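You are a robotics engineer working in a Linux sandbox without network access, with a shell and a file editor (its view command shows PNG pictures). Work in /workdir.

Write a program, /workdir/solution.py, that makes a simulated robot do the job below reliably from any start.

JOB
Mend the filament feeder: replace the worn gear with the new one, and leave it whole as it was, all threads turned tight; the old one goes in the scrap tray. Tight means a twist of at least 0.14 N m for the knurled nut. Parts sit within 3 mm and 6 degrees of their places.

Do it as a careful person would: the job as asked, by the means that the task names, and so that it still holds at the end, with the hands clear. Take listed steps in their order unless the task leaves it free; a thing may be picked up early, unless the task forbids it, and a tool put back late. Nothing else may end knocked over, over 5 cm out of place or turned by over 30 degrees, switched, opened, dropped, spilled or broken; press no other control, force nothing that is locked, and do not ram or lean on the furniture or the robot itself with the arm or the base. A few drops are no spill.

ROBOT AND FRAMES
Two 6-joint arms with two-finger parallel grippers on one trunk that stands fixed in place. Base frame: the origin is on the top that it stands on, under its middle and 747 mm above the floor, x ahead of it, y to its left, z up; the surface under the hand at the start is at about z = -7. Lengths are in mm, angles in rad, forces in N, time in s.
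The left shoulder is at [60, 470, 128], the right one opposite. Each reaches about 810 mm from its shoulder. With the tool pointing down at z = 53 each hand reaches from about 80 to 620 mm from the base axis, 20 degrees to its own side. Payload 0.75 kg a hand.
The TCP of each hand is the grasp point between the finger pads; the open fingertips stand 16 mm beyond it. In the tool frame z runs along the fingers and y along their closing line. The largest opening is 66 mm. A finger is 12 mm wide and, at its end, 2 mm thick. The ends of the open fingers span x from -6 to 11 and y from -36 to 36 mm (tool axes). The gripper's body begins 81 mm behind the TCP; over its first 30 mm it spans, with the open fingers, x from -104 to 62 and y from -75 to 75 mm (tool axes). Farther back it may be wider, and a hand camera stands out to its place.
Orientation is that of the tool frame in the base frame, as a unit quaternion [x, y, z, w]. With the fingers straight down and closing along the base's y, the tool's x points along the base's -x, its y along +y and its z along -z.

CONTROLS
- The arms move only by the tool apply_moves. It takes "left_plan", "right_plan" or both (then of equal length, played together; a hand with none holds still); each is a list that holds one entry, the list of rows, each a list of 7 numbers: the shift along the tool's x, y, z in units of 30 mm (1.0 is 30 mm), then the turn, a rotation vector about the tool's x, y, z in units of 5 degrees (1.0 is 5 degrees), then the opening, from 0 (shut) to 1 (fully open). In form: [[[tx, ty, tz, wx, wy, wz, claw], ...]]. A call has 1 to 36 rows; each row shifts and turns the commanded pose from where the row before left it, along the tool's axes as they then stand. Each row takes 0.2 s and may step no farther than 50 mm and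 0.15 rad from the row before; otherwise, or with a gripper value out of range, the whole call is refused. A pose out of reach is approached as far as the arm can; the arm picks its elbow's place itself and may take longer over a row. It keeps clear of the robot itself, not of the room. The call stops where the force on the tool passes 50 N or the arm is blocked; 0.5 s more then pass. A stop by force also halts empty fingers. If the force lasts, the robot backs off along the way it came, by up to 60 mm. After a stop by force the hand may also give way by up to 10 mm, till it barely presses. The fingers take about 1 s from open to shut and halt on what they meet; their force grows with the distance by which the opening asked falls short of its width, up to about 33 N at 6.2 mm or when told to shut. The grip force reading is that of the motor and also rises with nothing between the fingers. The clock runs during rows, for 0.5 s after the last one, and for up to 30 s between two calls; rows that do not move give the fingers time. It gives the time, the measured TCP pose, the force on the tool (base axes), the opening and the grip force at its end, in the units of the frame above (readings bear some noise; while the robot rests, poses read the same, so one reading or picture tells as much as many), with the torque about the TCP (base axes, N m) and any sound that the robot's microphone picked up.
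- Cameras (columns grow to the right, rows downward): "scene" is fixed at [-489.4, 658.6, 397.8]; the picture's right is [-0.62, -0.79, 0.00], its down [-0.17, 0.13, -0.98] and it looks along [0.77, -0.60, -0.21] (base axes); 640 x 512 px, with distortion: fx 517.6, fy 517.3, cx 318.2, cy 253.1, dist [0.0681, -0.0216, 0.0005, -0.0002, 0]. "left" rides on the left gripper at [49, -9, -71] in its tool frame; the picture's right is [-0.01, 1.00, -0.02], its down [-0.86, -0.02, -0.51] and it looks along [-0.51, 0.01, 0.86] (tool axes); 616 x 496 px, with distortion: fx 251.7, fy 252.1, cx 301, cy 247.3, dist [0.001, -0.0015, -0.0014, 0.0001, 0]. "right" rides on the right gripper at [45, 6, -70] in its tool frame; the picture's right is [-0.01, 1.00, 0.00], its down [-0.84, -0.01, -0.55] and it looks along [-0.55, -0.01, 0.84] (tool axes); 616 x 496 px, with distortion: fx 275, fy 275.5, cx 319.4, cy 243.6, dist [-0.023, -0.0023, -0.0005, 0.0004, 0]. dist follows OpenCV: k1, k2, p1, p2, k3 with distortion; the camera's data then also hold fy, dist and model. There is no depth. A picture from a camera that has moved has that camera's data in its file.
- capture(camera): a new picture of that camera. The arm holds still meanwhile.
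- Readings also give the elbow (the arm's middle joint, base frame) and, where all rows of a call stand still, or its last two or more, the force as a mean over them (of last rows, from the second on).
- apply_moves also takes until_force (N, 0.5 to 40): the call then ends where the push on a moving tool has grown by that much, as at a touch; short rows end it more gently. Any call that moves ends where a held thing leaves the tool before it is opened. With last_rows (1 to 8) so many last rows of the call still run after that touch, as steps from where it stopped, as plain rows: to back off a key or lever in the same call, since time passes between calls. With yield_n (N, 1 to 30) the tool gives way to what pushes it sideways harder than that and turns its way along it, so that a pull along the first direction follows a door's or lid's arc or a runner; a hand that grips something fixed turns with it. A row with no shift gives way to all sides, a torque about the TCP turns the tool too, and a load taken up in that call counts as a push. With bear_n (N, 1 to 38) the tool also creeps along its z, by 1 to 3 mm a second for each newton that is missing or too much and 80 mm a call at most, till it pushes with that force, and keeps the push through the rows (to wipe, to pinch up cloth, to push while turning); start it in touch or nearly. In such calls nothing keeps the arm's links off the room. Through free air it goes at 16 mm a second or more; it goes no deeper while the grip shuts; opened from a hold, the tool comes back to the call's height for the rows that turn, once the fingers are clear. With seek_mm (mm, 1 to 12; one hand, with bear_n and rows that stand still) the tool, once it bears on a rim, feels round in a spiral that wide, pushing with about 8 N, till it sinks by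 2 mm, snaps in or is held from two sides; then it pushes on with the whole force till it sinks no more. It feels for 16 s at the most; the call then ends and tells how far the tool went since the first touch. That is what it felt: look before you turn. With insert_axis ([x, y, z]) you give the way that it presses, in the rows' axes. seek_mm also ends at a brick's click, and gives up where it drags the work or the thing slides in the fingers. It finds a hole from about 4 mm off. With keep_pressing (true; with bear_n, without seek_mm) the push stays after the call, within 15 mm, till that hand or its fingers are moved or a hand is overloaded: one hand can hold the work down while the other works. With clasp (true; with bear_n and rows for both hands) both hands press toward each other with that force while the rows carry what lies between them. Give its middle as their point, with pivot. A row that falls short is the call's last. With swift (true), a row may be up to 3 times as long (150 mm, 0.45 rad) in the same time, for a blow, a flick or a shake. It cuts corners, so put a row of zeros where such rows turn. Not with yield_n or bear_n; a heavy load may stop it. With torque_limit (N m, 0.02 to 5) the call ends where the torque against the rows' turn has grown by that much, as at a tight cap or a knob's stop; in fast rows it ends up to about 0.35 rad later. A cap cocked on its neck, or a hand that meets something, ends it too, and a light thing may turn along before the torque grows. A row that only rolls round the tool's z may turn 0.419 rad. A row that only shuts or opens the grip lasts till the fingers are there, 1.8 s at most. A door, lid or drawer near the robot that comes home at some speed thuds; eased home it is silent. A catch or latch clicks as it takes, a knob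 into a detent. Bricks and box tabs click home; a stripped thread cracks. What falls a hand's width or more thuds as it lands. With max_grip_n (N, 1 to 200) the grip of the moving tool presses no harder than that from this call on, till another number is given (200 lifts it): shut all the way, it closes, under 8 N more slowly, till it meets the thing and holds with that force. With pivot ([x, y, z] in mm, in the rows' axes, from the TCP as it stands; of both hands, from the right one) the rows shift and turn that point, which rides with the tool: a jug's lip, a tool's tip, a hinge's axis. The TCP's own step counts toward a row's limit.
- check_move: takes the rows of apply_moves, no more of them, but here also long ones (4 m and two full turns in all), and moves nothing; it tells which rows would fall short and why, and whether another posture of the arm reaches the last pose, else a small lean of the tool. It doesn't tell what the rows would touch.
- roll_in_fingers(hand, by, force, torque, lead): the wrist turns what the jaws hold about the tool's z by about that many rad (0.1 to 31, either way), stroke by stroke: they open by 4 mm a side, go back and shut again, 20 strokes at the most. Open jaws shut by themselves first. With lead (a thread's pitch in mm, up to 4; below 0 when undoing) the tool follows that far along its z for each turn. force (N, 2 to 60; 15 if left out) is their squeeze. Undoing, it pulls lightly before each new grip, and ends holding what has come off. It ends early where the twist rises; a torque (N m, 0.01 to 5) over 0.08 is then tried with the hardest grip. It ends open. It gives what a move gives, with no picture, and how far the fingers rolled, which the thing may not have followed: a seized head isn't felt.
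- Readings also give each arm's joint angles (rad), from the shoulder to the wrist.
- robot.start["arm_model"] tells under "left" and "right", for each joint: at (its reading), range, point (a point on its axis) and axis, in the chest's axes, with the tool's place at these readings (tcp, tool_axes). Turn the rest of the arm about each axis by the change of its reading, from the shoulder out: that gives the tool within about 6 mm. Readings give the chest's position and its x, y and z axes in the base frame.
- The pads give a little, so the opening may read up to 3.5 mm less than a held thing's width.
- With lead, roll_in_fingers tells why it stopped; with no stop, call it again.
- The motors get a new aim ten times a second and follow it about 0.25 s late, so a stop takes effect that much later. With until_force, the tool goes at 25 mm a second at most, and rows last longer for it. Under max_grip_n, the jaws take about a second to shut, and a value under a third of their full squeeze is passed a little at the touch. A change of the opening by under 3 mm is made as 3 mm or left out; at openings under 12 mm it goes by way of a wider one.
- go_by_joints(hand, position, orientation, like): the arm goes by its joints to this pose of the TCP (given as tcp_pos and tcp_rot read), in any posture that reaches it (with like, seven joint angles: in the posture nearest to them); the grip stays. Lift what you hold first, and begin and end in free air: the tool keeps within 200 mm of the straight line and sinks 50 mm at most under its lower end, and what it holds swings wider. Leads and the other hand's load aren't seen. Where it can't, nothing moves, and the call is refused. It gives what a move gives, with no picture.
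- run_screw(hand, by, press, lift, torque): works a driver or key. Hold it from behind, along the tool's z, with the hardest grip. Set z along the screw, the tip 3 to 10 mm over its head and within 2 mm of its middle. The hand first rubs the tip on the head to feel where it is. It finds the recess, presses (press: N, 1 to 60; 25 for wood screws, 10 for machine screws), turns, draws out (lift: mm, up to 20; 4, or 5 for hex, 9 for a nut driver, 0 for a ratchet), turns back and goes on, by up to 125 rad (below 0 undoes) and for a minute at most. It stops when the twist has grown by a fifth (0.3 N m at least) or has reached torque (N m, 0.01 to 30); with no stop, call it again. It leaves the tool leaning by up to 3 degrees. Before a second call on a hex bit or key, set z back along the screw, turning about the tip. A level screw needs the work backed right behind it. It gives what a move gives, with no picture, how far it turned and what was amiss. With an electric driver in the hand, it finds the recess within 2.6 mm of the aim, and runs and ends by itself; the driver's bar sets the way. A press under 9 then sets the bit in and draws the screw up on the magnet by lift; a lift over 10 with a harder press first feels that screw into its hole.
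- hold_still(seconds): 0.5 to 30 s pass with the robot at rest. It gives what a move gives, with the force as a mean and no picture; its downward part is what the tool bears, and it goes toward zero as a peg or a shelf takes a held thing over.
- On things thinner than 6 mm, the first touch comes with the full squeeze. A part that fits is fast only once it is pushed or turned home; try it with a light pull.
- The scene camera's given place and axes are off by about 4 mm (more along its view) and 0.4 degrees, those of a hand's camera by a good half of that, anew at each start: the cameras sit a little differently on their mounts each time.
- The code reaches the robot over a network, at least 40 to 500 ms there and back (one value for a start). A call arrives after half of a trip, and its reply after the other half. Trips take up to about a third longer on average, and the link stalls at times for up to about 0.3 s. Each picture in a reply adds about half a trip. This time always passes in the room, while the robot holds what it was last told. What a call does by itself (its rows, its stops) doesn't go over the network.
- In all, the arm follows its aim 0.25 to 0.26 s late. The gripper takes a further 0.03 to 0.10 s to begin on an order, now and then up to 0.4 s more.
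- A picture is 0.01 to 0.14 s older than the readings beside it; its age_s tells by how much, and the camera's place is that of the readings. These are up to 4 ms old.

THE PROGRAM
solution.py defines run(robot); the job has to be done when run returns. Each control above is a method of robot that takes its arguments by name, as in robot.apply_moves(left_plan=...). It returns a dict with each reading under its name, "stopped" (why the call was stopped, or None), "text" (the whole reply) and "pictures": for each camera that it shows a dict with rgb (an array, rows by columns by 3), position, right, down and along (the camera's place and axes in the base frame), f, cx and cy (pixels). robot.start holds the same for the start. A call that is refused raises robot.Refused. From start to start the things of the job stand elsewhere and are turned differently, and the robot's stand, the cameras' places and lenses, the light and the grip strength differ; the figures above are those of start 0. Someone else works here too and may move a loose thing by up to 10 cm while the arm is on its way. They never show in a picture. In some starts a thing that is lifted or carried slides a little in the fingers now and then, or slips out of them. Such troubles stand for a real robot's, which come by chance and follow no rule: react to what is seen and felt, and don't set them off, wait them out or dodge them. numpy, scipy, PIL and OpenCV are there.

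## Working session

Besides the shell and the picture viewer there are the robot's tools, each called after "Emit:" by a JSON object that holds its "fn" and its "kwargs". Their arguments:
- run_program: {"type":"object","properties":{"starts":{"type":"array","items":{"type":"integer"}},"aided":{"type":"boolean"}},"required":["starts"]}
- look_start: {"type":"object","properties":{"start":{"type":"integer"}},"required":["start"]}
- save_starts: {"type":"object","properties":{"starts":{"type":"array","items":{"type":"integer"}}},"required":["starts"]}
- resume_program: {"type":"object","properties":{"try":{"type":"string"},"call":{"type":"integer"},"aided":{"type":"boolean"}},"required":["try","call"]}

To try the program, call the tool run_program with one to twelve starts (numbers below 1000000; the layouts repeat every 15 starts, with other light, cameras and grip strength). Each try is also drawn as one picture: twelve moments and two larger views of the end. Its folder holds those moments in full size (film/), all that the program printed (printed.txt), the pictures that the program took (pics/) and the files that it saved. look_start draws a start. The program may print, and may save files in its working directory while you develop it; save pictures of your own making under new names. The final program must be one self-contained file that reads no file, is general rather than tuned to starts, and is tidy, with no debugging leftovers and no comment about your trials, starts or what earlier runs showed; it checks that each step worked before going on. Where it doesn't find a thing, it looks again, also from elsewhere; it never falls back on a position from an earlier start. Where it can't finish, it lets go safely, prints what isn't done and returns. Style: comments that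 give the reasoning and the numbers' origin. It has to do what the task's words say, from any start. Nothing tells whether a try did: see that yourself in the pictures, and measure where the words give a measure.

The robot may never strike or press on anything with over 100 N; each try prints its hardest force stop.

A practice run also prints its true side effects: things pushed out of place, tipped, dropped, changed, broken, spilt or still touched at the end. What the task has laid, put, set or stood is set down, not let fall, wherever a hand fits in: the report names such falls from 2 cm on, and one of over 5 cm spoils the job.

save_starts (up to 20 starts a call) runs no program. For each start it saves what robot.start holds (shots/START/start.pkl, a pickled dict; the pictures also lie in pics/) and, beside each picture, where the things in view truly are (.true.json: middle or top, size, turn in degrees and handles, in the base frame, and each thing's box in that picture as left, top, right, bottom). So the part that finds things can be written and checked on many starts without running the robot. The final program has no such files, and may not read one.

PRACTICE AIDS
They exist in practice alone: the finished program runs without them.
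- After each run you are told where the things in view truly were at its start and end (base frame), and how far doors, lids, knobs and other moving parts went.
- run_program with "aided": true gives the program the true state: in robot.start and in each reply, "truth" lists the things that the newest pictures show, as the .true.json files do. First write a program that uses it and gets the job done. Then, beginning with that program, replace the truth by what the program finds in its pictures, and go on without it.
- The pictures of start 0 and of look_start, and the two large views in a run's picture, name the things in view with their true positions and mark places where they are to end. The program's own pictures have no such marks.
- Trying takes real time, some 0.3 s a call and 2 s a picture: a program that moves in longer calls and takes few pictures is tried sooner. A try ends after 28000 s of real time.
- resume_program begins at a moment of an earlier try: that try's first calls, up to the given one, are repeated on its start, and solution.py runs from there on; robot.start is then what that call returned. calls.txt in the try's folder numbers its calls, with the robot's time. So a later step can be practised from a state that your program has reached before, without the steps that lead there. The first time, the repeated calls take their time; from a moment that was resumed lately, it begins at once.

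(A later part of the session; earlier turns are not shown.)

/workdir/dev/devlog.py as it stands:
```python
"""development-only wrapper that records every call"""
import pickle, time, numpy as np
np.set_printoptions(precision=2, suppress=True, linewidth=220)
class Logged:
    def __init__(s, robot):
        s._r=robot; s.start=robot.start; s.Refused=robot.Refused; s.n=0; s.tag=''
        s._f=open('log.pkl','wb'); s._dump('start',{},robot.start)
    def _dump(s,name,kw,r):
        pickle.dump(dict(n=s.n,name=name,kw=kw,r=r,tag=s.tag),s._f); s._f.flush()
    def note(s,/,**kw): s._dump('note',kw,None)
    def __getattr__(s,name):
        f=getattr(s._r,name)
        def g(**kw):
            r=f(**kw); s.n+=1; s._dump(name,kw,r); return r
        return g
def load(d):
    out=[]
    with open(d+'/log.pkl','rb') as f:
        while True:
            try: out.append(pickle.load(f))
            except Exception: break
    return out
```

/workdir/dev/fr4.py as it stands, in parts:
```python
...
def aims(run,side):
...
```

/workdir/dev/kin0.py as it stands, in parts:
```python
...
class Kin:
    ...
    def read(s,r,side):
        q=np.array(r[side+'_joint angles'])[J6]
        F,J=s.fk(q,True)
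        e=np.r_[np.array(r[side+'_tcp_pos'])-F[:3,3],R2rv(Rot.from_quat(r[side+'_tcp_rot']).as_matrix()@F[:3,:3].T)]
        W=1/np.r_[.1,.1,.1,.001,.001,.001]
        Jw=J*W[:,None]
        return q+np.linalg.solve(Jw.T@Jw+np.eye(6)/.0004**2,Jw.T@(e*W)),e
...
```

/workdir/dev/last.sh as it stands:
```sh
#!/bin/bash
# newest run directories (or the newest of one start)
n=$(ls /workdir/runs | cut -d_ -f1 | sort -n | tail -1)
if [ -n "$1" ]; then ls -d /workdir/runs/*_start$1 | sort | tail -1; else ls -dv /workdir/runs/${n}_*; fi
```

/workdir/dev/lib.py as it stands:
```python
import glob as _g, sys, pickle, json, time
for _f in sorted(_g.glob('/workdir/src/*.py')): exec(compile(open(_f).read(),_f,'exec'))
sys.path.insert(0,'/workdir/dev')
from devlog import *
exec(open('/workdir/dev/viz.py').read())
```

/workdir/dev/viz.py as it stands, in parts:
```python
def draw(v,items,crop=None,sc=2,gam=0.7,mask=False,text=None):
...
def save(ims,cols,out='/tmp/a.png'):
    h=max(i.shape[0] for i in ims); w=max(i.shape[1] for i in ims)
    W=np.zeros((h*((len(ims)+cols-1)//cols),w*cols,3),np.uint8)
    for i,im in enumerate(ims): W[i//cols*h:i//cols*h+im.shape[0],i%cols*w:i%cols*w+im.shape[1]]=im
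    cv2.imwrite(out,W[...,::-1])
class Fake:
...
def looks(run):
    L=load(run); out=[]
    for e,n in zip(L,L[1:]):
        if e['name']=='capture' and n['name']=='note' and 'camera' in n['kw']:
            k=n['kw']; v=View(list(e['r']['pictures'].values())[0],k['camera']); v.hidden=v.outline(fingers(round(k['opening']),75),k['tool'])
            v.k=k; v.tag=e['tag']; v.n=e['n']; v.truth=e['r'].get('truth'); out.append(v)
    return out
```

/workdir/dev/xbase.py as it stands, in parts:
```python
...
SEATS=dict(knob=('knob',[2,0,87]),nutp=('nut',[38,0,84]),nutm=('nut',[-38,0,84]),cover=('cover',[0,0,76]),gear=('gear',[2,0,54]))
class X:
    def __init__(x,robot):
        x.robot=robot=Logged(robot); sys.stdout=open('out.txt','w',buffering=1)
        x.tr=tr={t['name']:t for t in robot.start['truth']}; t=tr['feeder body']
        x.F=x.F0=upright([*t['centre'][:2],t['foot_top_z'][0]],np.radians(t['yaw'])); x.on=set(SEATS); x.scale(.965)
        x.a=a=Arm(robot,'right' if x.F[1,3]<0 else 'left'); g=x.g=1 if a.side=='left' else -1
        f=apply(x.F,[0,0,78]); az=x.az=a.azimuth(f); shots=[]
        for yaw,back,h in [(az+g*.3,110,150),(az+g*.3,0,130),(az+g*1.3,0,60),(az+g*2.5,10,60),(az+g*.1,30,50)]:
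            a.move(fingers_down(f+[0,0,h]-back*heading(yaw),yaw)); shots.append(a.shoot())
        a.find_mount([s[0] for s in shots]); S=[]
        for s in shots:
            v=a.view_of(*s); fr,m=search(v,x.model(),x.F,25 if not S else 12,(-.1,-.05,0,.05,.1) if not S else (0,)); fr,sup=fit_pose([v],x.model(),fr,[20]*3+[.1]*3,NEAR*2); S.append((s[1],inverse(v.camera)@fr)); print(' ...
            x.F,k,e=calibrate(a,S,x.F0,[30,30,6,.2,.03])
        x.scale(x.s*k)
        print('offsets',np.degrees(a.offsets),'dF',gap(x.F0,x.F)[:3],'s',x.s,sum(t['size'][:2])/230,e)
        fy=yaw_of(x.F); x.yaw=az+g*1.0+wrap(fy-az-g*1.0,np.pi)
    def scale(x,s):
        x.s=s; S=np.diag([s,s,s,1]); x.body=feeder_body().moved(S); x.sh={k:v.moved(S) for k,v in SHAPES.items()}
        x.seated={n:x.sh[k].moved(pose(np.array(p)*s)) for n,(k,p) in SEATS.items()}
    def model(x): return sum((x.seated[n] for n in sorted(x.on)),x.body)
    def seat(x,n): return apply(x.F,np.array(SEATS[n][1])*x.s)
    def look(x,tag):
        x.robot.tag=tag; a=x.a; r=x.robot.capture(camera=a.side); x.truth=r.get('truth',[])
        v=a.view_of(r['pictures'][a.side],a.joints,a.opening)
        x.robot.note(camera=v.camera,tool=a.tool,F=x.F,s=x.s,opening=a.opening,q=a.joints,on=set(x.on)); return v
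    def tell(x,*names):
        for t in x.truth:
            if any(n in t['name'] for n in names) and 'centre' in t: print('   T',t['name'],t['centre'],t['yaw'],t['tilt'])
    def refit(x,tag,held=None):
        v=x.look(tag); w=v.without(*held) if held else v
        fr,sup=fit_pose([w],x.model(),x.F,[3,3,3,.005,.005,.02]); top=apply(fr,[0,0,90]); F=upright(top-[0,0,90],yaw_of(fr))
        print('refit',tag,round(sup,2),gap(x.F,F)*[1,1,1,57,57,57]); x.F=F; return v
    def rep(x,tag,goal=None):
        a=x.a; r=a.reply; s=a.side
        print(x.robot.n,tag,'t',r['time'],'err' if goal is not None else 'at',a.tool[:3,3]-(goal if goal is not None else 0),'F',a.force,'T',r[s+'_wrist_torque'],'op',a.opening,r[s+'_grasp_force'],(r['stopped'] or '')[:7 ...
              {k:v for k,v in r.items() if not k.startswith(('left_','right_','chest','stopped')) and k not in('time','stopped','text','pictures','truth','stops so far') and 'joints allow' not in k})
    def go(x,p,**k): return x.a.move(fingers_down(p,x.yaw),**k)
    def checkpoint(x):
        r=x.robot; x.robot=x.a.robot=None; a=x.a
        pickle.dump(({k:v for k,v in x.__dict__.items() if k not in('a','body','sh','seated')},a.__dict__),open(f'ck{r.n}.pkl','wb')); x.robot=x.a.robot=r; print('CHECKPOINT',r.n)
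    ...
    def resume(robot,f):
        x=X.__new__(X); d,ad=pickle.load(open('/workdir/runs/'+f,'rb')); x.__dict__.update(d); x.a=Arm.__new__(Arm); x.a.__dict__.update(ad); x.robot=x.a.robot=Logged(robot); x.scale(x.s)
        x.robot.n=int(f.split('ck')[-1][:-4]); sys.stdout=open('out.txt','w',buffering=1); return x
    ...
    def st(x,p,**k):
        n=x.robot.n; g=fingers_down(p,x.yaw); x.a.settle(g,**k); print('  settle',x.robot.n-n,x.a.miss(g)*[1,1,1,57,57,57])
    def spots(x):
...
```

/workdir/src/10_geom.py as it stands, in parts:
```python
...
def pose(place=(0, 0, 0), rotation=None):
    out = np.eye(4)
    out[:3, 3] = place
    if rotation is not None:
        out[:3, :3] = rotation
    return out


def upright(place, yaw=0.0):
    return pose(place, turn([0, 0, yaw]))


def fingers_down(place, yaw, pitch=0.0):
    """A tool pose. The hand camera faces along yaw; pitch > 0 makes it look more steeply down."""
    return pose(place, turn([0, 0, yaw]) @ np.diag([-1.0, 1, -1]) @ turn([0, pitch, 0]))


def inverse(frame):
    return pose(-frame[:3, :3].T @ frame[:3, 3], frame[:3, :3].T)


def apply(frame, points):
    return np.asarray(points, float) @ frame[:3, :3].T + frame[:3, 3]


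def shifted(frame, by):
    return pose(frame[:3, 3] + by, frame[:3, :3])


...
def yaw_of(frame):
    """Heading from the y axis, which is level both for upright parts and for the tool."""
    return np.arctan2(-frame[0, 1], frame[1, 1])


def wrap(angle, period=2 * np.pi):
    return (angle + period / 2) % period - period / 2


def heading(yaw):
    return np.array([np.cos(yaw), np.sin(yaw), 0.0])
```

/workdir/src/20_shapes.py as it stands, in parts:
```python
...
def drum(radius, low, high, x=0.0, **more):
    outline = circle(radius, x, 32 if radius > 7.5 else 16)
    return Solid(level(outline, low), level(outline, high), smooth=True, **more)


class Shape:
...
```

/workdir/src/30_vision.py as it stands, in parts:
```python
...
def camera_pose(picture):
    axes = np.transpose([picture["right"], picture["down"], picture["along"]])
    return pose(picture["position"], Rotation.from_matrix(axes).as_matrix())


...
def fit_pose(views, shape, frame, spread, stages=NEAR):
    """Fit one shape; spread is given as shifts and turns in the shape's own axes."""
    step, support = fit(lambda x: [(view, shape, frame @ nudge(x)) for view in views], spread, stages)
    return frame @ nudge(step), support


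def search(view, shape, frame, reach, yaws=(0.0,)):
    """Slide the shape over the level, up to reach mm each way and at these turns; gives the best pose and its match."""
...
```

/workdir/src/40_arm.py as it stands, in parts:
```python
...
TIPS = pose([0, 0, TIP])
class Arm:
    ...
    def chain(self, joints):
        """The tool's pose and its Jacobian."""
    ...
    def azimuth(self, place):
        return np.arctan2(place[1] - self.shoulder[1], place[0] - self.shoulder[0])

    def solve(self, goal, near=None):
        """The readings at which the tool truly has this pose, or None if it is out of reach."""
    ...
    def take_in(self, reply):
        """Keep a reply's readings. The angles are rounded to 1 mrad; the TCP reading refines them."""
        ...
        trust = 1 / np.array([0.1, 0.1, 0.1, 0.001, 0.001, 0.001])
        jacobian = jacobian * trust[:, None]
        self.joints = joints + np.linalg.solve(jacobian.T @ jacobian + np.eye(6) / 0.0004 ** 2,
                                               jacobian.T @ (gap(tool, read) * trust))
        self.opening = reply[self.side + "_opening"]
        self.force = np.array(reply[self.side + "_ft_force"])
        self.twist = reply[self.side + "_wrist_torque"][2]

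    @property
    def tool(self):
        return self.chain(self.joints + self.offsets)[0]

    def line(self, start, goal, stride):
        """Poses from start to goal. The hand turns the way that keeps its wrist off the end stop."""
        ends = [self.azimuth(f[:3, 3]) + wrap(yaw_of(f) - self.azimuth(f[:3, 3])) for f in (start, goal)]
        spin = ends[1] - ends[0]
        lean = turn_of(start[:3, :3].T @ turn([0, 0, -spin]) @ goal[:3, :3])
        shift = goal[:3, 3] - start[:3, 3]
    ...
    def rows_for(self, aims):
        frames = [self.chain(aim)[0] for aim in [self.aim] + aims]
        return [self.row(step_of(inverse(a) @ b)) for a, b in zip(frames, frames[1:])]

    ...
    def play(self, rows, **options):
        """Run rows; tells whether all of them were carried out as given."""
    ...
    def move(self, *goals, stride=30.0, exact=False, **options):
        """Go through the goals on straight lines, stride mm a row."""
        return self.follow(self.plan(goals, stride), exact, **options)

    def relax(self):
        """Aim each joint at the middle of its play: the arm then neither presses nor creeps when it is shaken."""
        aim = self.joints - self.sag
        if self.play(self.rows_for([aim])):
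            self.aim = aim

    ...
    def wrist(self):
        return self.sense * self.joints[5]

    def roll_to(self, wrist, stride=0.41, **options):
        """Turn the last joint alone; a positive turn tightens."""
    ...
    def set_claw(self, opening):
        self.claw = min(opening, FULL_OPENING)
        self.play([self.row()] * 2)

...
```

View /tmp/a.png

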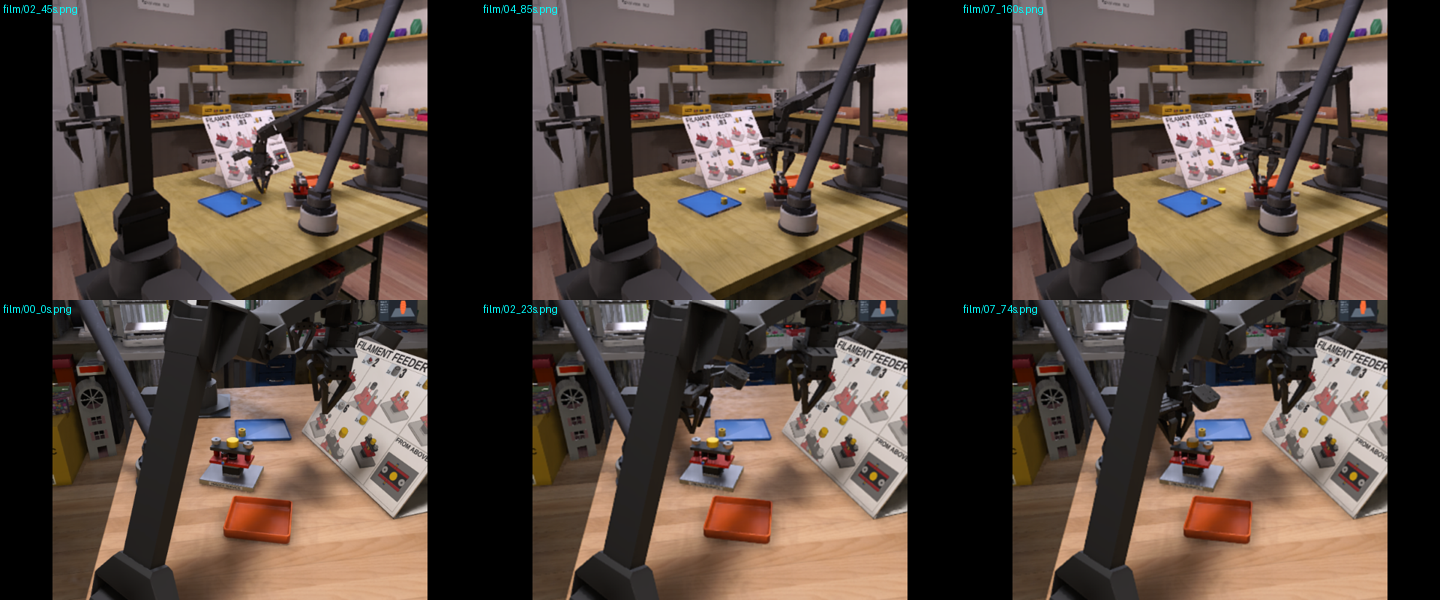

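```bash
cd /workdir && cat > solution.py <<'EOF'
exec(open('/workdir/dev/xbase.py').read())
def run(robot):
    x=X(robot); a=x.a; robot=x.robot; np.set_printoptions(precision=1)
    p=x.seat('knob')+[0,0,45]; x.go(p,exact=True); x.refit('a'); q0=a.joints.copy()
    def watch(tag,n=3,look=False):
        o=[a.joints[4]-q0[4]]; f=[a.force[1]]
        for i in range(n): a.take_in(robot.hold_still(seconds=.5)); o.append(a.joints[4]-q0[4]); f.append(a.force[1])
        s=''
        if look:
            v=x.look('w'); fr,sup=fit_pose([v],x.model(),x.F,[3,3,3,.005,.005,.02]); s=apply(fr,[0,0,90])-apply(x.F,[0,0,90])
        print(tag,'aim %.1f'%((a.aim[4]-q0[4])*1e3),np.array(o)*1e3,np.round(f),(a.joints-q0)[1:4]*1e3,s)
    watch('start')
    for i,d in enumerate([2,2,2,2,2,2,-4,-2,-2,-2,-2,-2,-2,10,-10]):
        aim=a.aim+np.r_[0,0,0,d,d,0]/1000; a.play(a.rows_for([aim])); a.aim=aim; watch(d,look=i%3==2 or i>12)
    a.relax(); watch('relax')
    for i,d in enumerate([2,2,2,-2,-2,-2,-2]):
        aim=a.aim+np.r_[0,0,0,d,d,0]/1000; a.play(a.rows_for([aim+np.r_[0,0,0,w,w,0]/1000 for w in (8,-7,6,-5,4,-3,0)])); a.aim=aim; watch('dither %d'%d,1,True)
    w=a.wrist; a.roll_to(w+2*x.g); watch('roll'); a.roll_to(w); watch('roll',look=True)
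EOF
python - <<'EOF'
exec(open('/workdir/dev/lib.py').read())
for run,side in (('runs/013_start14','left'),('runs/013_start0','right'),('runs/012_start3','left')):
    L=load(run); a=Arm(Fake(L[0]['r']),side); D=[]
    for e in L:
        if e['name']=='apply_moves': a.take_in(e['r'])
        if e['name']=='capture': D.append(norm(gap(a.tool,camera_pose(e['r']['pictures'][side])@inverse(a.given_mount))[:3])); p=e['r']['pictures'][side]
    print(np.round(D,1))
print({k:v for k,v in p.items() if k!='rgb'})
EOF
```

```text
[0.3 0.6 0.6 0.3 0.5 0.5 0.2 0.7 0.5 0.4 0.4 0.4 0.1 0.2 0.1 0.2 0.3 0.3 0.4 0.4 0.2 0.2 0.4 0.3 0.3 0.5 0.1 0.1 0.3 0.3 0.2 0.5 0.2 0.2 0.3 0.5 0.3 0.4 0.4 0.5 0.1 0.5 0.3 0.5 0.3 0.4 0.2 0.4 0.4 0.3 0.2 0.4]
[0.4 0.6 0.5 0.3 0.5 0.3 0.4 0.3 0.2 0.5 0.3 0.4 0.4 0.1 0.4 1.1 0.3 0.3 0.2 0.4 0.4 0.3 0.9 0.3 0.3 0.1 0.4 0.3 0.6 0.1 0.3 0.3]
[0.5 1.6 0.9 0.2 0.4 0.4 0.6 0.2 0.3 0.3 0.4 0.3 0.3]
{'position': array([ 85.1,  31.1, 175.4]), 'right': array([0.23, 0.97, 0.04]), 'down': array([ 0.79, -0.21,  0.58]), 'along': array([ 0.57, -0.1 , -0.81]), 'f': 257.3, 'cx': 304.2, 'cy': 250.3, 'fy': 257.8, 'dist': array([-0.  ,  0.01,  0.  , -0.  ,  0.  ]), 'model': 'radial', 'age_s': 0.103}
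```

Emit:
{"fn": "run_program", "kwargs": {"starts": [14], "aided": true}}

```text
start 14: the program ran to its end; ended at 117 s after 115 calls; force stops 0; side effects: none; picture: runs/014_start14/film.png
truly, at the start (base frame, mm): feeder body middle [130.0, 58.0, 44.0], turned 78.0 degrees; new gear middle [157.0, -90.0, 13.0], turned -98.0 degrees; feeder cover middle [130.0, 58.0, 74.0], turned 78.0 degrees; knurled nut middle [122.0, 23.0, 84.0], turned -127.0 degrees; knurled nut middle [137.0, 92.0, 84.0], turned -19.0 degrees; feed knob middle [130.0, 60.0, 87.0], turned 78.0 degrees; worn gear middle [130.0, 60.0, 59.0], turned 78.0 degrees; scrap tray top [197.0, 280.0, 3.0], turned 94.0 degrees; clicker case middle [325.0, 522.0, 10.0], turned -172.0 degrees; scrap tray middle [197.0, 280.0, 9.0], turned 94.0 degrees
truly, at the end (base frame, mm): feeder body middle [130.0, 58.0, 44.0], turned 78.0 degrees; new gear middle [157.0, -90.0, 13.0], turned -98.0 degrees; feeder cover middle [130.0, 58.0, 74.0], turned 78.0 degrees; knurled nut middle [122.0, 23.0, 84.0], turned -127.0 degrees; knurled nut middle [137.0, 92.0, 84.0], turned -19.0 degrees; feed knob middle [130.0, 60.0, 87.0], turned 78.0 degrees; worn gear middle [130.0, 60.0, 59.0], turned 78.0 degrees; scrap tray top [197.0, 280.0, 3.0], turned 94.0 degrees; parts tray middle [105.0, -137.0, 4.0], turned 81.0 degrees; scrap tray middle [197.0, 280.0, 9.0], turned 94.0 degrees; leaflet middle [-165.0, 107.0, 132.0], turned 88.0 degrees
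```

```bash
cd /workdir && tail -n +2 $(bash dev/last.sh 14)/out.txt
```

```text
refit a 0.66 [ 0.3 -0.3  0.4  0.   0.  -0.2]
start aim -1.0 [0.  0.1 0.1 0.1] [5. 4. 4. 5.] [-0.1 -0.3  0.4] 
2 aim 1.0 [0.1 0.1 0.1 0.1] [4. 4. 5. 4.] [-0.1 -0.3  0.4] 
2 aim 3.0 [-0.2  6.3  6.3  6.3] [5. 6. 6. 7.] [ 4.1 -2.1  2.9] 
2 aim 5.0 [6.3 6.3 6.3 6.3] [3. 4. 3. 3.] [ 4.1 -2.1  2.9] [-0.2 -0.   0. ]
2 aim 7.0 [6.3 6.3 6.3 6.3] [3. 4. 4. 3.] [ 4.1 -2.1  2.9] 
2 aim 9.0 [7.  7.1 7.1 7.1] [3. 4. 3. 3.] [ 3.5 -1.6 12.2] 
2 aim 11.0 [7.1 7.1 7.1 7.1] [3. 4. 3. 4.] [ 3.5 -1.6 12.2] [-0.2 -0.   0.1]
-4 aim 7.0 [ 8.9 10.6 10.6 10.6] [8. 6. 6. 6.] [ 5.3 -4.  11.8] 
-2 aim 5.0 [7.1 7.1 7.1 7.1] [-0.  0.  0.  0.] [ 5.1 -3.7 11.9] 
-2 aim 3.0 [5.3 5.3 5.3 5.3] [1. 2. 1. 1.] [ 5.1 -3.6 11.8] [-0.1 -0.2  0. ]
-2 aim 1.0 [3.9 3.9 3.9 3.9] [3. 3. 4. 2.] [ 5.3 -3.8 11.9] 
-2 aim -1.0 [4. 4. 4. 4.] [7. 5. 5. 6.] [ 5.3 -3.8  6.7] 
-2 aim -3.0 [0.2 0.2 0.2 0.2] [2. 2. 2. 2.] [ 5.3 -3.5  6.7] [-0.4  0.   0. ]
-2 aim -5.0 [0.2 0.2 0.2 0.2] [4. 2. 3. 3.] [ 5.3 -3.5  6.7] 
10 aim 5.0 [0.3 0.3 0.3 0.3] [-1.  0. -1. -0.] [ 5.2 -3.4  5.2] [-0.2  0.  -0. ]
-10 aim -5.0 [ 0.2 -3.2 -3.2 -3.2] [ 1.  0. -2. -1.] [ 5.1 -4.3 -0. ] [-0.2 -0.   0.3]
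relax aim -7.1 [-9. -9. -9. -9.] [-3. -4. -4. -5.] [ 5.  -3.9  0. ] 
dither 2 aim -5.1 [-3.2 -3.2] [0. 0.] [ 5.4 -3.9  1.3] [-0.3 -0.   0.1]
dither 2 aim -3.1 [-2. -2.] [-1.  0.] [ 5.3 -3.8  1.4] [-0.1 -0.2  0.1]
dither 2 aim -1.1 [-0.2 -0.2] [3. 3.] [ 5.3 -3.8  4.9] [-0.2 -0.2  0.1]
dither -2 aim -3.1 [-2.1 -2.1] [-1. -1.] [ 5.3 -4.   4.9] [-0.2 -0.1  0.2]
dither -2 aim -5.1 [-3. -3.] [-0. -0.] [ 5.2 -3.9  3.4] [-0.1 -0.1  0.2]
dither -2 aim -7.1 [-9. -9.] [2. 1.] [ 5.4 -3.5  0.3] [-0.3 -0.1 -0. ]
dither -2 aim -9.1 [-11.7 -11.7] [1. 1.] [ 5.5 -3.4  0.2] [-0.3 -0.  -0. ]
roll aim -9.1 [-10.5 -15.2 -15.2 -15.1] [-1. -4. -4. -4.] [ 5.3 -3.8 -3.9] 
roll aim -9.1 [-8.6 -7.1 -7.1 -7.2] [4. 4. 4. 3.] [ 5.5 -3.9 -3.9] [-0.4 -0.2  0.2]
```

```bash
cd /workdir && python - <<'EOF'
import pickle
print(pickle.load(open('shots/0/start.pkl','rb'))['pictures']['left']['right'].tolist())
p='src/40_arm.py'; s=open(p).read()
a=s.index('    def relax(self'); b=s.index('    @property\n    def wrist')
s=s[:a]+'''    def aim_at(self, *aims):
        if self.play(self.rows_for(list(aims))):
            self.aim = aims[-1]

    def relax(self):
        """Aim each joint at the middle of its play: the arm then neither presses nor creeps when it is shaken."""
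        self.aim_at(self.joints - self.sag)

    def miss(self, goal):
        return gap(self.tool @ TIPS, goal @ TIPS)

    def trim(self, miss):
        """Take out a small sideways miss with the wrist alone. A dying wiggle frees it from its friction."""
        tool, jacobian = self.chain(self.joints + self.offsets)
        sideways = jacobian[:2, 3:] + np.cross(jacobian[3:, 3:].T, tool[:3, 2] * TIP).T[:2]
        step = np.linalg.solve(np.vstack([sideways, jacobian[5, 3:]]), miss[[0, 1, 5]])
        aim = self.joints + np.r_[0, 0, 0, step] - self.sag
        self.aim_at(*(aim + np.array([0, 0, 0, 1, 1, 0]) * mrad / 1000 for mrad in (7, -6, 5, -4, 3, 0)))
        self.sag[3:] = (self.sag[3:] + 2 * (self.joints - self.aim)[3:]) / 3

    def settle(self, goal, within=0.5, height=1.2):
        """Correct until the fingertips are at the goal, sideways and in height.

        The big joints move in jerks of about a millimetre, so the last 3.5 mm are left to the wrist."""
        trimmed = False
        for attempt in range(8):
            miss = self.miss(goal)
            if attempt < 5 and (norm(miss[:2]) > 3.5 or abs(miss[2]) > height or norm(miss[3:]) > 0.03):
                self.move(goal, stride=2.0, exact=True)
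                trimmed = False
            elif trimmed and norm(miss[:2]) < within or norm(miss[:2]) > 8:
                return
            else:
                self.trim(miss)
                trimmed = True

'''+s[b:]
open(p,'w').write(s)
EOF
cat > solution.py <<'EOF'
exec(open('/workdir/dev/xbase.py').read())
def run(robot):
    x=X.resume(robot,'013_start0/ck244.pkl'); a=x.a; robot=x.robot; s=x.s; spots=x.spot; wy=x.wy
    HOLD=dict(knob=2,nutp=4,nutm=4,cover=1,gear=10.5); W=dict(knob=27.5,nutp=22,nutm=22,cover=36,gear=21.5); high=x.F[2,3]+135
    def around(tag):
        for d in (1.5,3): a.move(fingers_down([*x.F[:2,3],high]+10*heading(wy+d),wy+d)); x.look(tag)
    def held(n,yaw):
        v=x.look(n+' held'); sh=x.sh[SEATS[n][0]]; f,m=search(v,sh,upright(a.tool[:3,3]-[0,0,16+HOLD[n]],yaw),5); f,sup=fit_pose([v],sh,f,[3,3,1,.01,.01,.05]); print('  held',round(sup,2),apply(inverse(a.tool),f[:3,3]),f[:2,2]*57); return sh,f
    a.claw=66; around('open'); n='gear'; x.yaw=wy; up=np.array([0,0,16+HOLD[n]]); p=x.seat(n)+up
    a.claw=W[n]+16; x.go([*p[:2],high],exact=True); x.refit(n+' hover'); p=x.seat(n)+up
    x.go(p,stride=4,exact=True); x.st(p); a.set_claw(0); x.rep('shut',p); x.on.remove(n)
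    x.go(p+[0,0,6],stride=2,exact=True); x.rep('up',p); x.go([*p[:2],high+5],stride=4,exact=True); x.rep('up',p); held(n,0); x.tell('worn','body')
    q=spots[n]+up; x.yaw=a.azimuth(q)+x.g*.5; x.go([*q[:2],high+5]); x.go(q+[0,0,12],exact=True); x.go(q+[0,0,-8],stride=1.5,exact=True,until_force=4); x.rep('touch',q)
    a.set_claw(W[n]+14); a.move(shifted(a.tool,[0,0,20]),exact=True,stride=5); x.look('worn left'); x.go([*q[:2],high])
    a.claw=66; around('bare'); t=x.tr['new gear']; q=np.r_[t['centre'][:2],t['foot_top_z'][0]]+gap(x.F0,x.F)[:3]*[0,0,1]; spots['gear']=fingers_down(q+up,a.azimuth(q))
    for n in ('gear','cover','nutp','knob'):
        print('=====',n); up=np.array([0,0,16+HOLD[n]]); q=spots[n][:3,3]; x.yaw=yaw_of(spots[n]); sh=x.sh[SEATS[n][0]]; a.claw=W[n]+20
        x.go([*q[:2],high]); x.go(q+[0,0,22],exact=True); v=x.look(n+' lying'); f,m=search(v,sh,upright(q-up,x.yaw),15); f,sup=fit_pose([v],sh,f,[3,3,1,1e-6,1e-6,.05]); print('  seen',round(sup,2),f[:3,3]+up-q)
        q=f[:3,3]+up; x.go(q,stride=4,exact=True); x.st(q); a.set_claw(0); x.go([*q[:2],high+5],stride=15)
        x.yaw=yaw_of(x.F)+np.pi*round((wy-yaw_of(x.F))/np.pi); p=np.r_[x.seat(n)[:2],x.F[2,3]+97*s]; x.go(p+up+[0,0,18]); x.go(p+up+[0,0,5],exact=True,stride=4)
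        for off in ([0,0],[0,.8],[0,-.8],[1.6,0],[-1.6,0],[0,2.5],None):
            sh,f=held(n,x.yaw); grip=inverse(a.tool)@f; x.refit(n,(sh,f)); p=np.r_[x.seat(n)[:2],x.F[2,3]+97*s]
            if n=='cover': x.yaw=yaw_of(a.tool)+wrap(yaw_of(x.F)-yaw_of(f),np.pi)
            c=p+x.F[:3,:2]@(off or [0,0])-apply(fingers_down([0,0,0],x.yaw),grip[:3,3]); x.go(c+[0,0,2],stride=1.5,exact=True); x.st(c+[0,0,2],within=.35)
            x.go(c+[0,0,-7 if off else x.seat(n)[2]-p[2]-3],stride=1.5,exact=True,until_force=9); print(off,'->',(apply(a.tool,grip[:3,3])-p)@x.F[:3,:3],a.force,bool(a.reply['stopped']),a.reply.get('heard'))
            if off: x.go(c+[0,0,6],stride=2,exact=True)
        x.look('in'); x.tell(n[:3],'body'); x.checkpoint()
        a.move(shifted(a.tool,[0,0,-25]),stride=1.5,until_force=25); print('press',apply(a.tool,grip[:3,3])-x.seat(n),a.force,bool(a.reply['stopped']),a.reply.get('heard'))
        a.set_claw(W[n]+14); x.go([*a.tool[:2,3],high],stride=8,exact=True); x.look('done'); x.tell(n[:3]); x.on.add(n)
EOF
```

```text
[0.0092, 0.9998, 0.0157]
```

Emit:
{"fn": "resume_program", "kwargs": {"try": "013_start0", "call": 244, "aided": true}}

```text
start 0: the program crashed; ended at 343 s after 0 calls; force stops 0; side effects: none; picture: runs/015_start0/film.png
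truly, at the start (base frame, mm): feeder body middle [145.0, -92.0, 40.0], turned -42.0 degrees; new gear middle [249.0, 65.0, 6.0], turned 90.0 degrees; feeder cover middle [145.0, -92.0, 71.0], turned -42.0 degrees; knurled nut middle [117.0, -66.0, 82.0], turned 49.0 degrees; knurled nut middle [173.0, -117.0, 83.0], turned 80.0 degrees; feed knob middle [146.0, -93.0, 85.0], turned -42.0 degrees; scrap tray top [232.0, -268.0, -3.0], turned -109.0 degrees; scrap tray middle [232.0, -268.0, 3.0], turned -109.0 degrees; leaflet middle [517.0, -178.0, 125.0], turned -84.0 degrees; toy crab middle [264.0, -610.0, 4.0], turned -18.0 degrees; clicker case middle [155.0, -606.0, 3.0], turned 39.0 degrees; parts tray middle [286.0, 99.0, -2.0], turned -87.0 degrees
truly, at the end (base frame, mm): feeder body middle [141.0, -94.0, 40.0], turned -40.0 degrees; idler bearing middle [127.0, -82.0, 52.0], turned -40.0 degrees; new gear middle [249.0, 65.0, 6.0], turned 90.0 degrees; feeder cover middle [328.0, -150.0, -4.0], turned 23.0 degrees; knurled nut middle [47.0, -209.0, -1.0], turned -112.0 degrees; knurled nut middle [106.0, -240.0, -1.0], turned 12.0 degrees; feed knob middle [297.0, -59.0, -1.0], turned 31.0 degrees; worn gear middle [143.0, -95.0, 56.0], turned -40.0 degrees; scrap tray top [232.0, -268.0, -3.0], turned -109.0 degrees; scrap tray middle [232.0, -268.0, 3.0], turned -109.0 degrees; parts tray middle [286.0, 99.0, -2.0], turned -87.0 degrees; leaflet middle [517.0, -178.0, 125.0], turned -84.0 degrees
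Traceback (most recent call last):
  File "solution.py", line 3, in run
    x=X.resume(robot,'013_start0/ck244.pkl'); a=x.a; robot=x.robot; s=x.s; spots=x.spot; wy=x.wy
  File "<string>", line 45, in resume
FileNotFoundError: [Errno 2] No such file or directory: '/workdir/runs/013_start0/ck244.pkl'
```

```bash
cd /workdir; grep -v -E "refit|held" $(bash dev/last.sh)/out.txt | sed 's/  settle \([0-9]\) \[\( *[^ ]* *[^ ]*\).*/s\1 \2/' | cut -c1-150 | tr -s ' ' | awk '/^s[0-9]/{printf "%s | ",$0;next}1'
```

```text
grep: /workdir/runs/015_start0/out.txt: No such file or directory
```

```bash
cd /workdir && ls runs/013_start0/*.pkl; tail -4 runs/013_start0/calls.txt; sed -i 's/ck244/ck242/' solution.py
```

```text
runs/013_start0/ck242.pkl
runs/013_start0/log.pkl
241 337.2 s apply_moves
242 340.1 s apply_moves
243 343.1 s apply_moves
244 343.2 s capture
```

```bash
cd /workdir && sed -i "s/wy=x.wy$/wy=x.wy; robot.n=244; a.take_in(robot.start); a.aim=a.joints-a.sag/; s/for d in (1.5,3)/for d in (1.6,3)/" solution.py
```

```text
(no output)
```

Emit:
{"fn": "resume_program", "kwargs": {"try": "013_start0", "call": 244, "aided": true}}

```text
start 0: the program crashed; ended at 403 s after 36 calls; force stops 0; side effects: none; picture: runs/016_start0/film.png
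truly, at the start (base frame, mm): feeder body middle [145.0, -92.0, 40.0], turned -42.0 degrees; new gear middle [249.0, 65.0, 6.0], turned 90.0 degrees; feeder cover middle [145.0, -92.0, 71.0], turned -42.0 degrees; knurled nut middle [117.0, -66.0, 82.0], turned 49.0 degrees; knurled nut middle [173.0, -117.0, 83.0], turned 80.0 degrees; feed knob middle [146.0, -93.0, 85.0], turned -42.0 degrees; scrap tray top [232.0, -268.0, -3.0], turned -109.0 degrees; scrap tray middle [232.0, -268.0, 3.0], turned -109.0 degrees; leaflet middle [517.0, -178.0, 125.0], turned -84.0 degrees; toy crab middle [264.0, -610.0, 4.0], turned -18.0 degrees; clicker case middle [155.0, -606.0, 3.0], turned 39.0 degrees; parts tray middle [286.0, 99.0, -2.0], turned -87.0 degrees
truly, at the end (base frame, mm): feeder body middle [141.0, -94.0, 40.0], turned -40.0 degrees; new gear middle [331.0, 56.0, 6.0], turned 86.0 degrees; feeder cover middle [328.0, -150.0, -4.0], turned 23.0 degrees; knurled nut middle [47.0, -209.0, -1.0], turned -112.0 degrees; knurled nut middle [106.0, -240.0, -1.0], turned 12.0 degrees; feed knob middle [297.0, -59.0, -1.0], turned 31.0 degrees; worn gear middle [232.0, -268.0, 7.0], turned 23.0 degrees; scrap tray top [232.0, -268.0, -3.0], turned -109.0 degrees; parts tray middle [286.0, 99.0, -2.0], turned -87.0 degrees; scrap tray middle [232.0, -268.0, 3.0], turned -109.0 degrees; leaflet middle [517.0, -178.0, 125.0], turned -84.0 degrees
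Traceback (most recent call last):
  File "solution.py", line 19, in run
    q=f[:3,3]+up; x.go(q,stride=4,exact=True); x.st(q); a.set_claw(0); x.go([*q[:2],high+5],stride=15)
                                                                       ~~~~^^^^^^^^^^^^^^^^^^^^^^^^^^^
  File "<string>", line 39, in go
  File "/workdir/src/40_arm.py", line 143, in move
    return self.follow(self.plan(goals, stride), exact, **options)
                       ~~~~~~~~~^^^^^^^^^^^^^^^
  File "/workdir/src/40_arm.py", line 103, in plan
    raise Trouble(f"the {self.side} arm can't reach {np.round(frame[:3, 3])}")
<run_path>.Trouble: the right arm can't reach [255.  67. 130.]
```

```bash
cd /workdir; grep -v -E "refit|held" $(bash dev/last.sh)/out.txt | sed 's/  settle \([0-9]\) \[\( *[^ ]* *[^ ]*\).*/s\1 \2/' | cut -c1-150 | tr -s ' ' | awk '/^s[0-9]/{printf "%s | ",$0;next}1'
```

```text
s1 0.03 0.13 | 253 shut t 361.4 err [-0. -0.17 0.49] F [ 0.8 0.5 -0.5] T [0.16, -0.02, 0.0] op 20.0 32.7 {}
254 up t 362.7 err [-0.16 0.27 5.2 ] F [-0.9 0. -4.4] T [0.22, -0.1, 0.0] op 20.0 33.4 {}
255 up t 366.2 err [ 0.08 1.06 62.16] F [ 0.3 0.6 -4.2] T [0.18, -0.07, 0.01] op 20.0 32.9 {}
 T feeder body [141.0, -94.0, 40.0] -40.0 0
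 T worn gear [143.0, -94.0, 118.0] -40.0 0
259 touch t 373.1 err [ 0.29 -0.95 1.42] F [0.7 0.5 0.6] T [0.17, -0.2, 0.03] op 20.0 33.3 stopped in row 9 (right hand): the force on the tool chang
===== gear
 seen 0.12 [5.72 2.17 0.04]
s8 -0.1 -1.37 | 
```

```bash
cd /workdir && python - <<'EOF'
exec(open('/workdir/dev/xbase.py').read())
V=looks('runs/016_start0'); print([(v.n,v.tag) for v in V]); print([(v.n,[t['centre'] for t in v.truth if t['name']=='new gear']) for v in V])
x=X.__new__(X); x.scale(V[0].k['s'])
ims=[]
for v in V:
    if v.tag in('open','bare','gear hover') and len(ims)<4: ims.append(draw(v,[],(apply(v.k['F'],[0,0,65]),125,100),2,.6))
for v in V:
    if v.tag=='gear held': ims.append(draw(v,[],(v.k['tool'][:3,3],125,100),2,.6))
    if v.tag=='gear lying': ims.append(draw(v,[],([331,56,6],125,100),2,.8))
save(ims,3)
EOF
```

```text
[(246, 'open'), (248, 'open'), (250, 'gear hover'), (256, 'gear held'), (262, 'worn left'), (265, 'bare'), (267, 'bare'), (270, 'gear lying')]
[(246, [[249.0, 65.0, 6.0]]), (248, [[249.0, 65.0, 6.0]]), (250, [[249.0, 65.0, 6.0]]), (256, [[249.0, 65.0, 6.0]]), (262, [[249.0, 65.0, 6.0]]), (265, [[249.0, 65.0, 6.0]]), (267, [[249.0, 65.0, 6.0]]), (270, [[307.0, 58.0, 6.0]])]
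```

View /tmp/a.png

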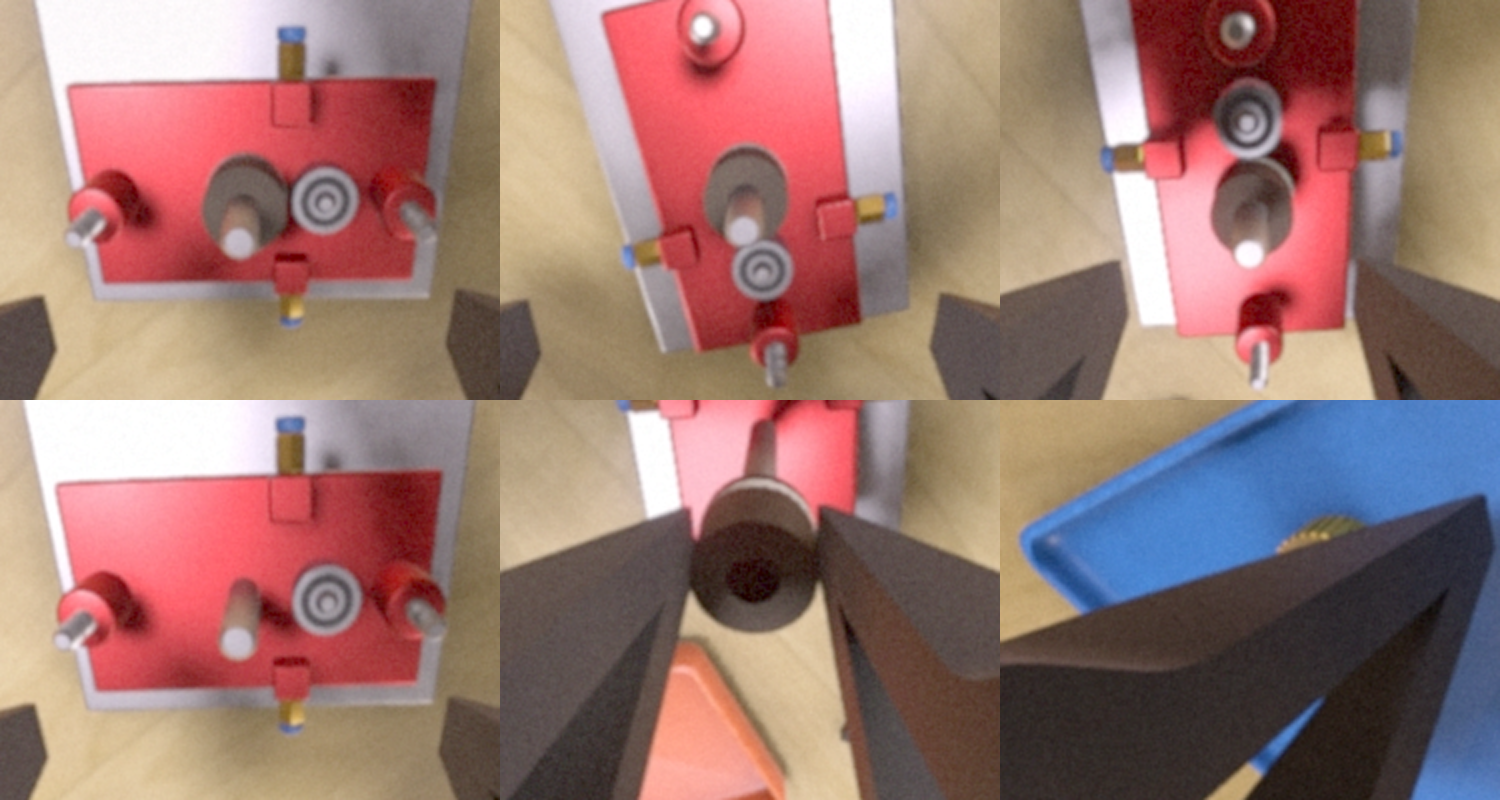

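```bash
cd /workdir && cat > dev/meas.py <<'EOF'
exec(open('/workdir/dev/xbase.py').read())
V=[v for v in looks('runs/016_start0') if v.tag in('open','bare','gear hover')]
x=X.__new__(X); s=V[0].k['s']; x.scale(s)
for v in V:
    x.on=v.k['on']; f,m=search(v,x.model(),v.k['F'],6); f,sup=fit_pose([v],x.model(),f,[3,3,3,.02,.02,.03]); print(round(sup,2),end=' ')
    v.camera=inverse(f)@v.camera; v.camera[:3,3]/=s
def ring(name,x0,z,rs,W=V):
    best=[]
    for r in rs:
        sh=Shape(drum(r,-6,0,spacing=1)); sh.lengths[sh.points[:,2]<-5.9]=0
        f,sup=fit_pose(W,sh,pose([x0,0,z]),[1,1,2,1e-6,1e-6,1e-6]); best.append((sup,r,f[:3,3]))
    print(name,max(best,key=lambda b:b[0]))
ring('shaft',2,97,np.arange(3.4,4.6,.1)); ring('stud',38,95,np.arange(2,3,.1)); ring('stud',-38,95,np.arange(2,3,.1)); ring('pillar',38,76,np.arange(6,8,.2)); ring('pillar',-38,76,np.arange(6,8,.2)); ring('idler',-18.5,66,np.arange(7,9,.2)); ring('gear',2,74,np.arange(9,11,.2),V[:3])
v=[v for v in looks('runs/016_start0') if v.tag=='gear held'][0]; v.camera=pose(-v.k['tool'][:3,3]+[0,0,27])@v.camera
ring('hole',0,20,np.arange(3.6,5,.1),[v]); ring('gear',0,20,np.arange(9,11,.2),[v])
EOF
python dev/meas.py; python - <<'EOF'
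exec(open('/workdir/dev/lib.py').read())
L=load('/workdir/runs/016_start0'); print([t for e in L if e['name']=='capture' for t in e['r']['truth'] if t['name']=='worn gear'][0])
EOF
```

```text
0.62 0.62 0.56 0.65 0.63 shaft (np.float64(0.559412332965116), np.float64(3.4), array([ 1.88,  0.92, 97.07]))
stud (np.float64(0.6165146669564713), np.float64(2.0), array([37.8 ,  0.  , 92.77]))
stud (np.float64(0.5105364803168493), np.float64(2.7000000000000006), array([-38.21,   0.39,  92.52]))
pillar (np.float64(0.6288008564363947), np.float64(6.4), array([37.78,  0.58, 76.57]))
pillar (np.float64(0.5414053781139259), np.float64(7.000000000000001), array([-38.05,   0.4 ,  76.2 ]))
idler (np.float64(0.7128837738808373), np.float64(8.200000000000001), array([-18.6 ,   0.08,  66.82]))
gear (np.float64(0.6282097844063322), np.float64(10.399999999999995), array([ 1.79,  0.23, 74.07]))
hole (np.float64(0.35740473083902746), np.float64(4.200000000000001), array([ 0.11, -0.18, 20.77]))
gear (np.float64(0.6782739760588309), np.float64(9.799999999999997), array([-0.03,  0.11, 21.45]))
{'name': 'worn gear', 'centre': [143.0, -95.0, 56.0], 'size': [21.0, 21.0, 20.0], 'yaw': -40.0, 'tilt': 0, 'foot_top_z': [46.0, 65.0]}
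```

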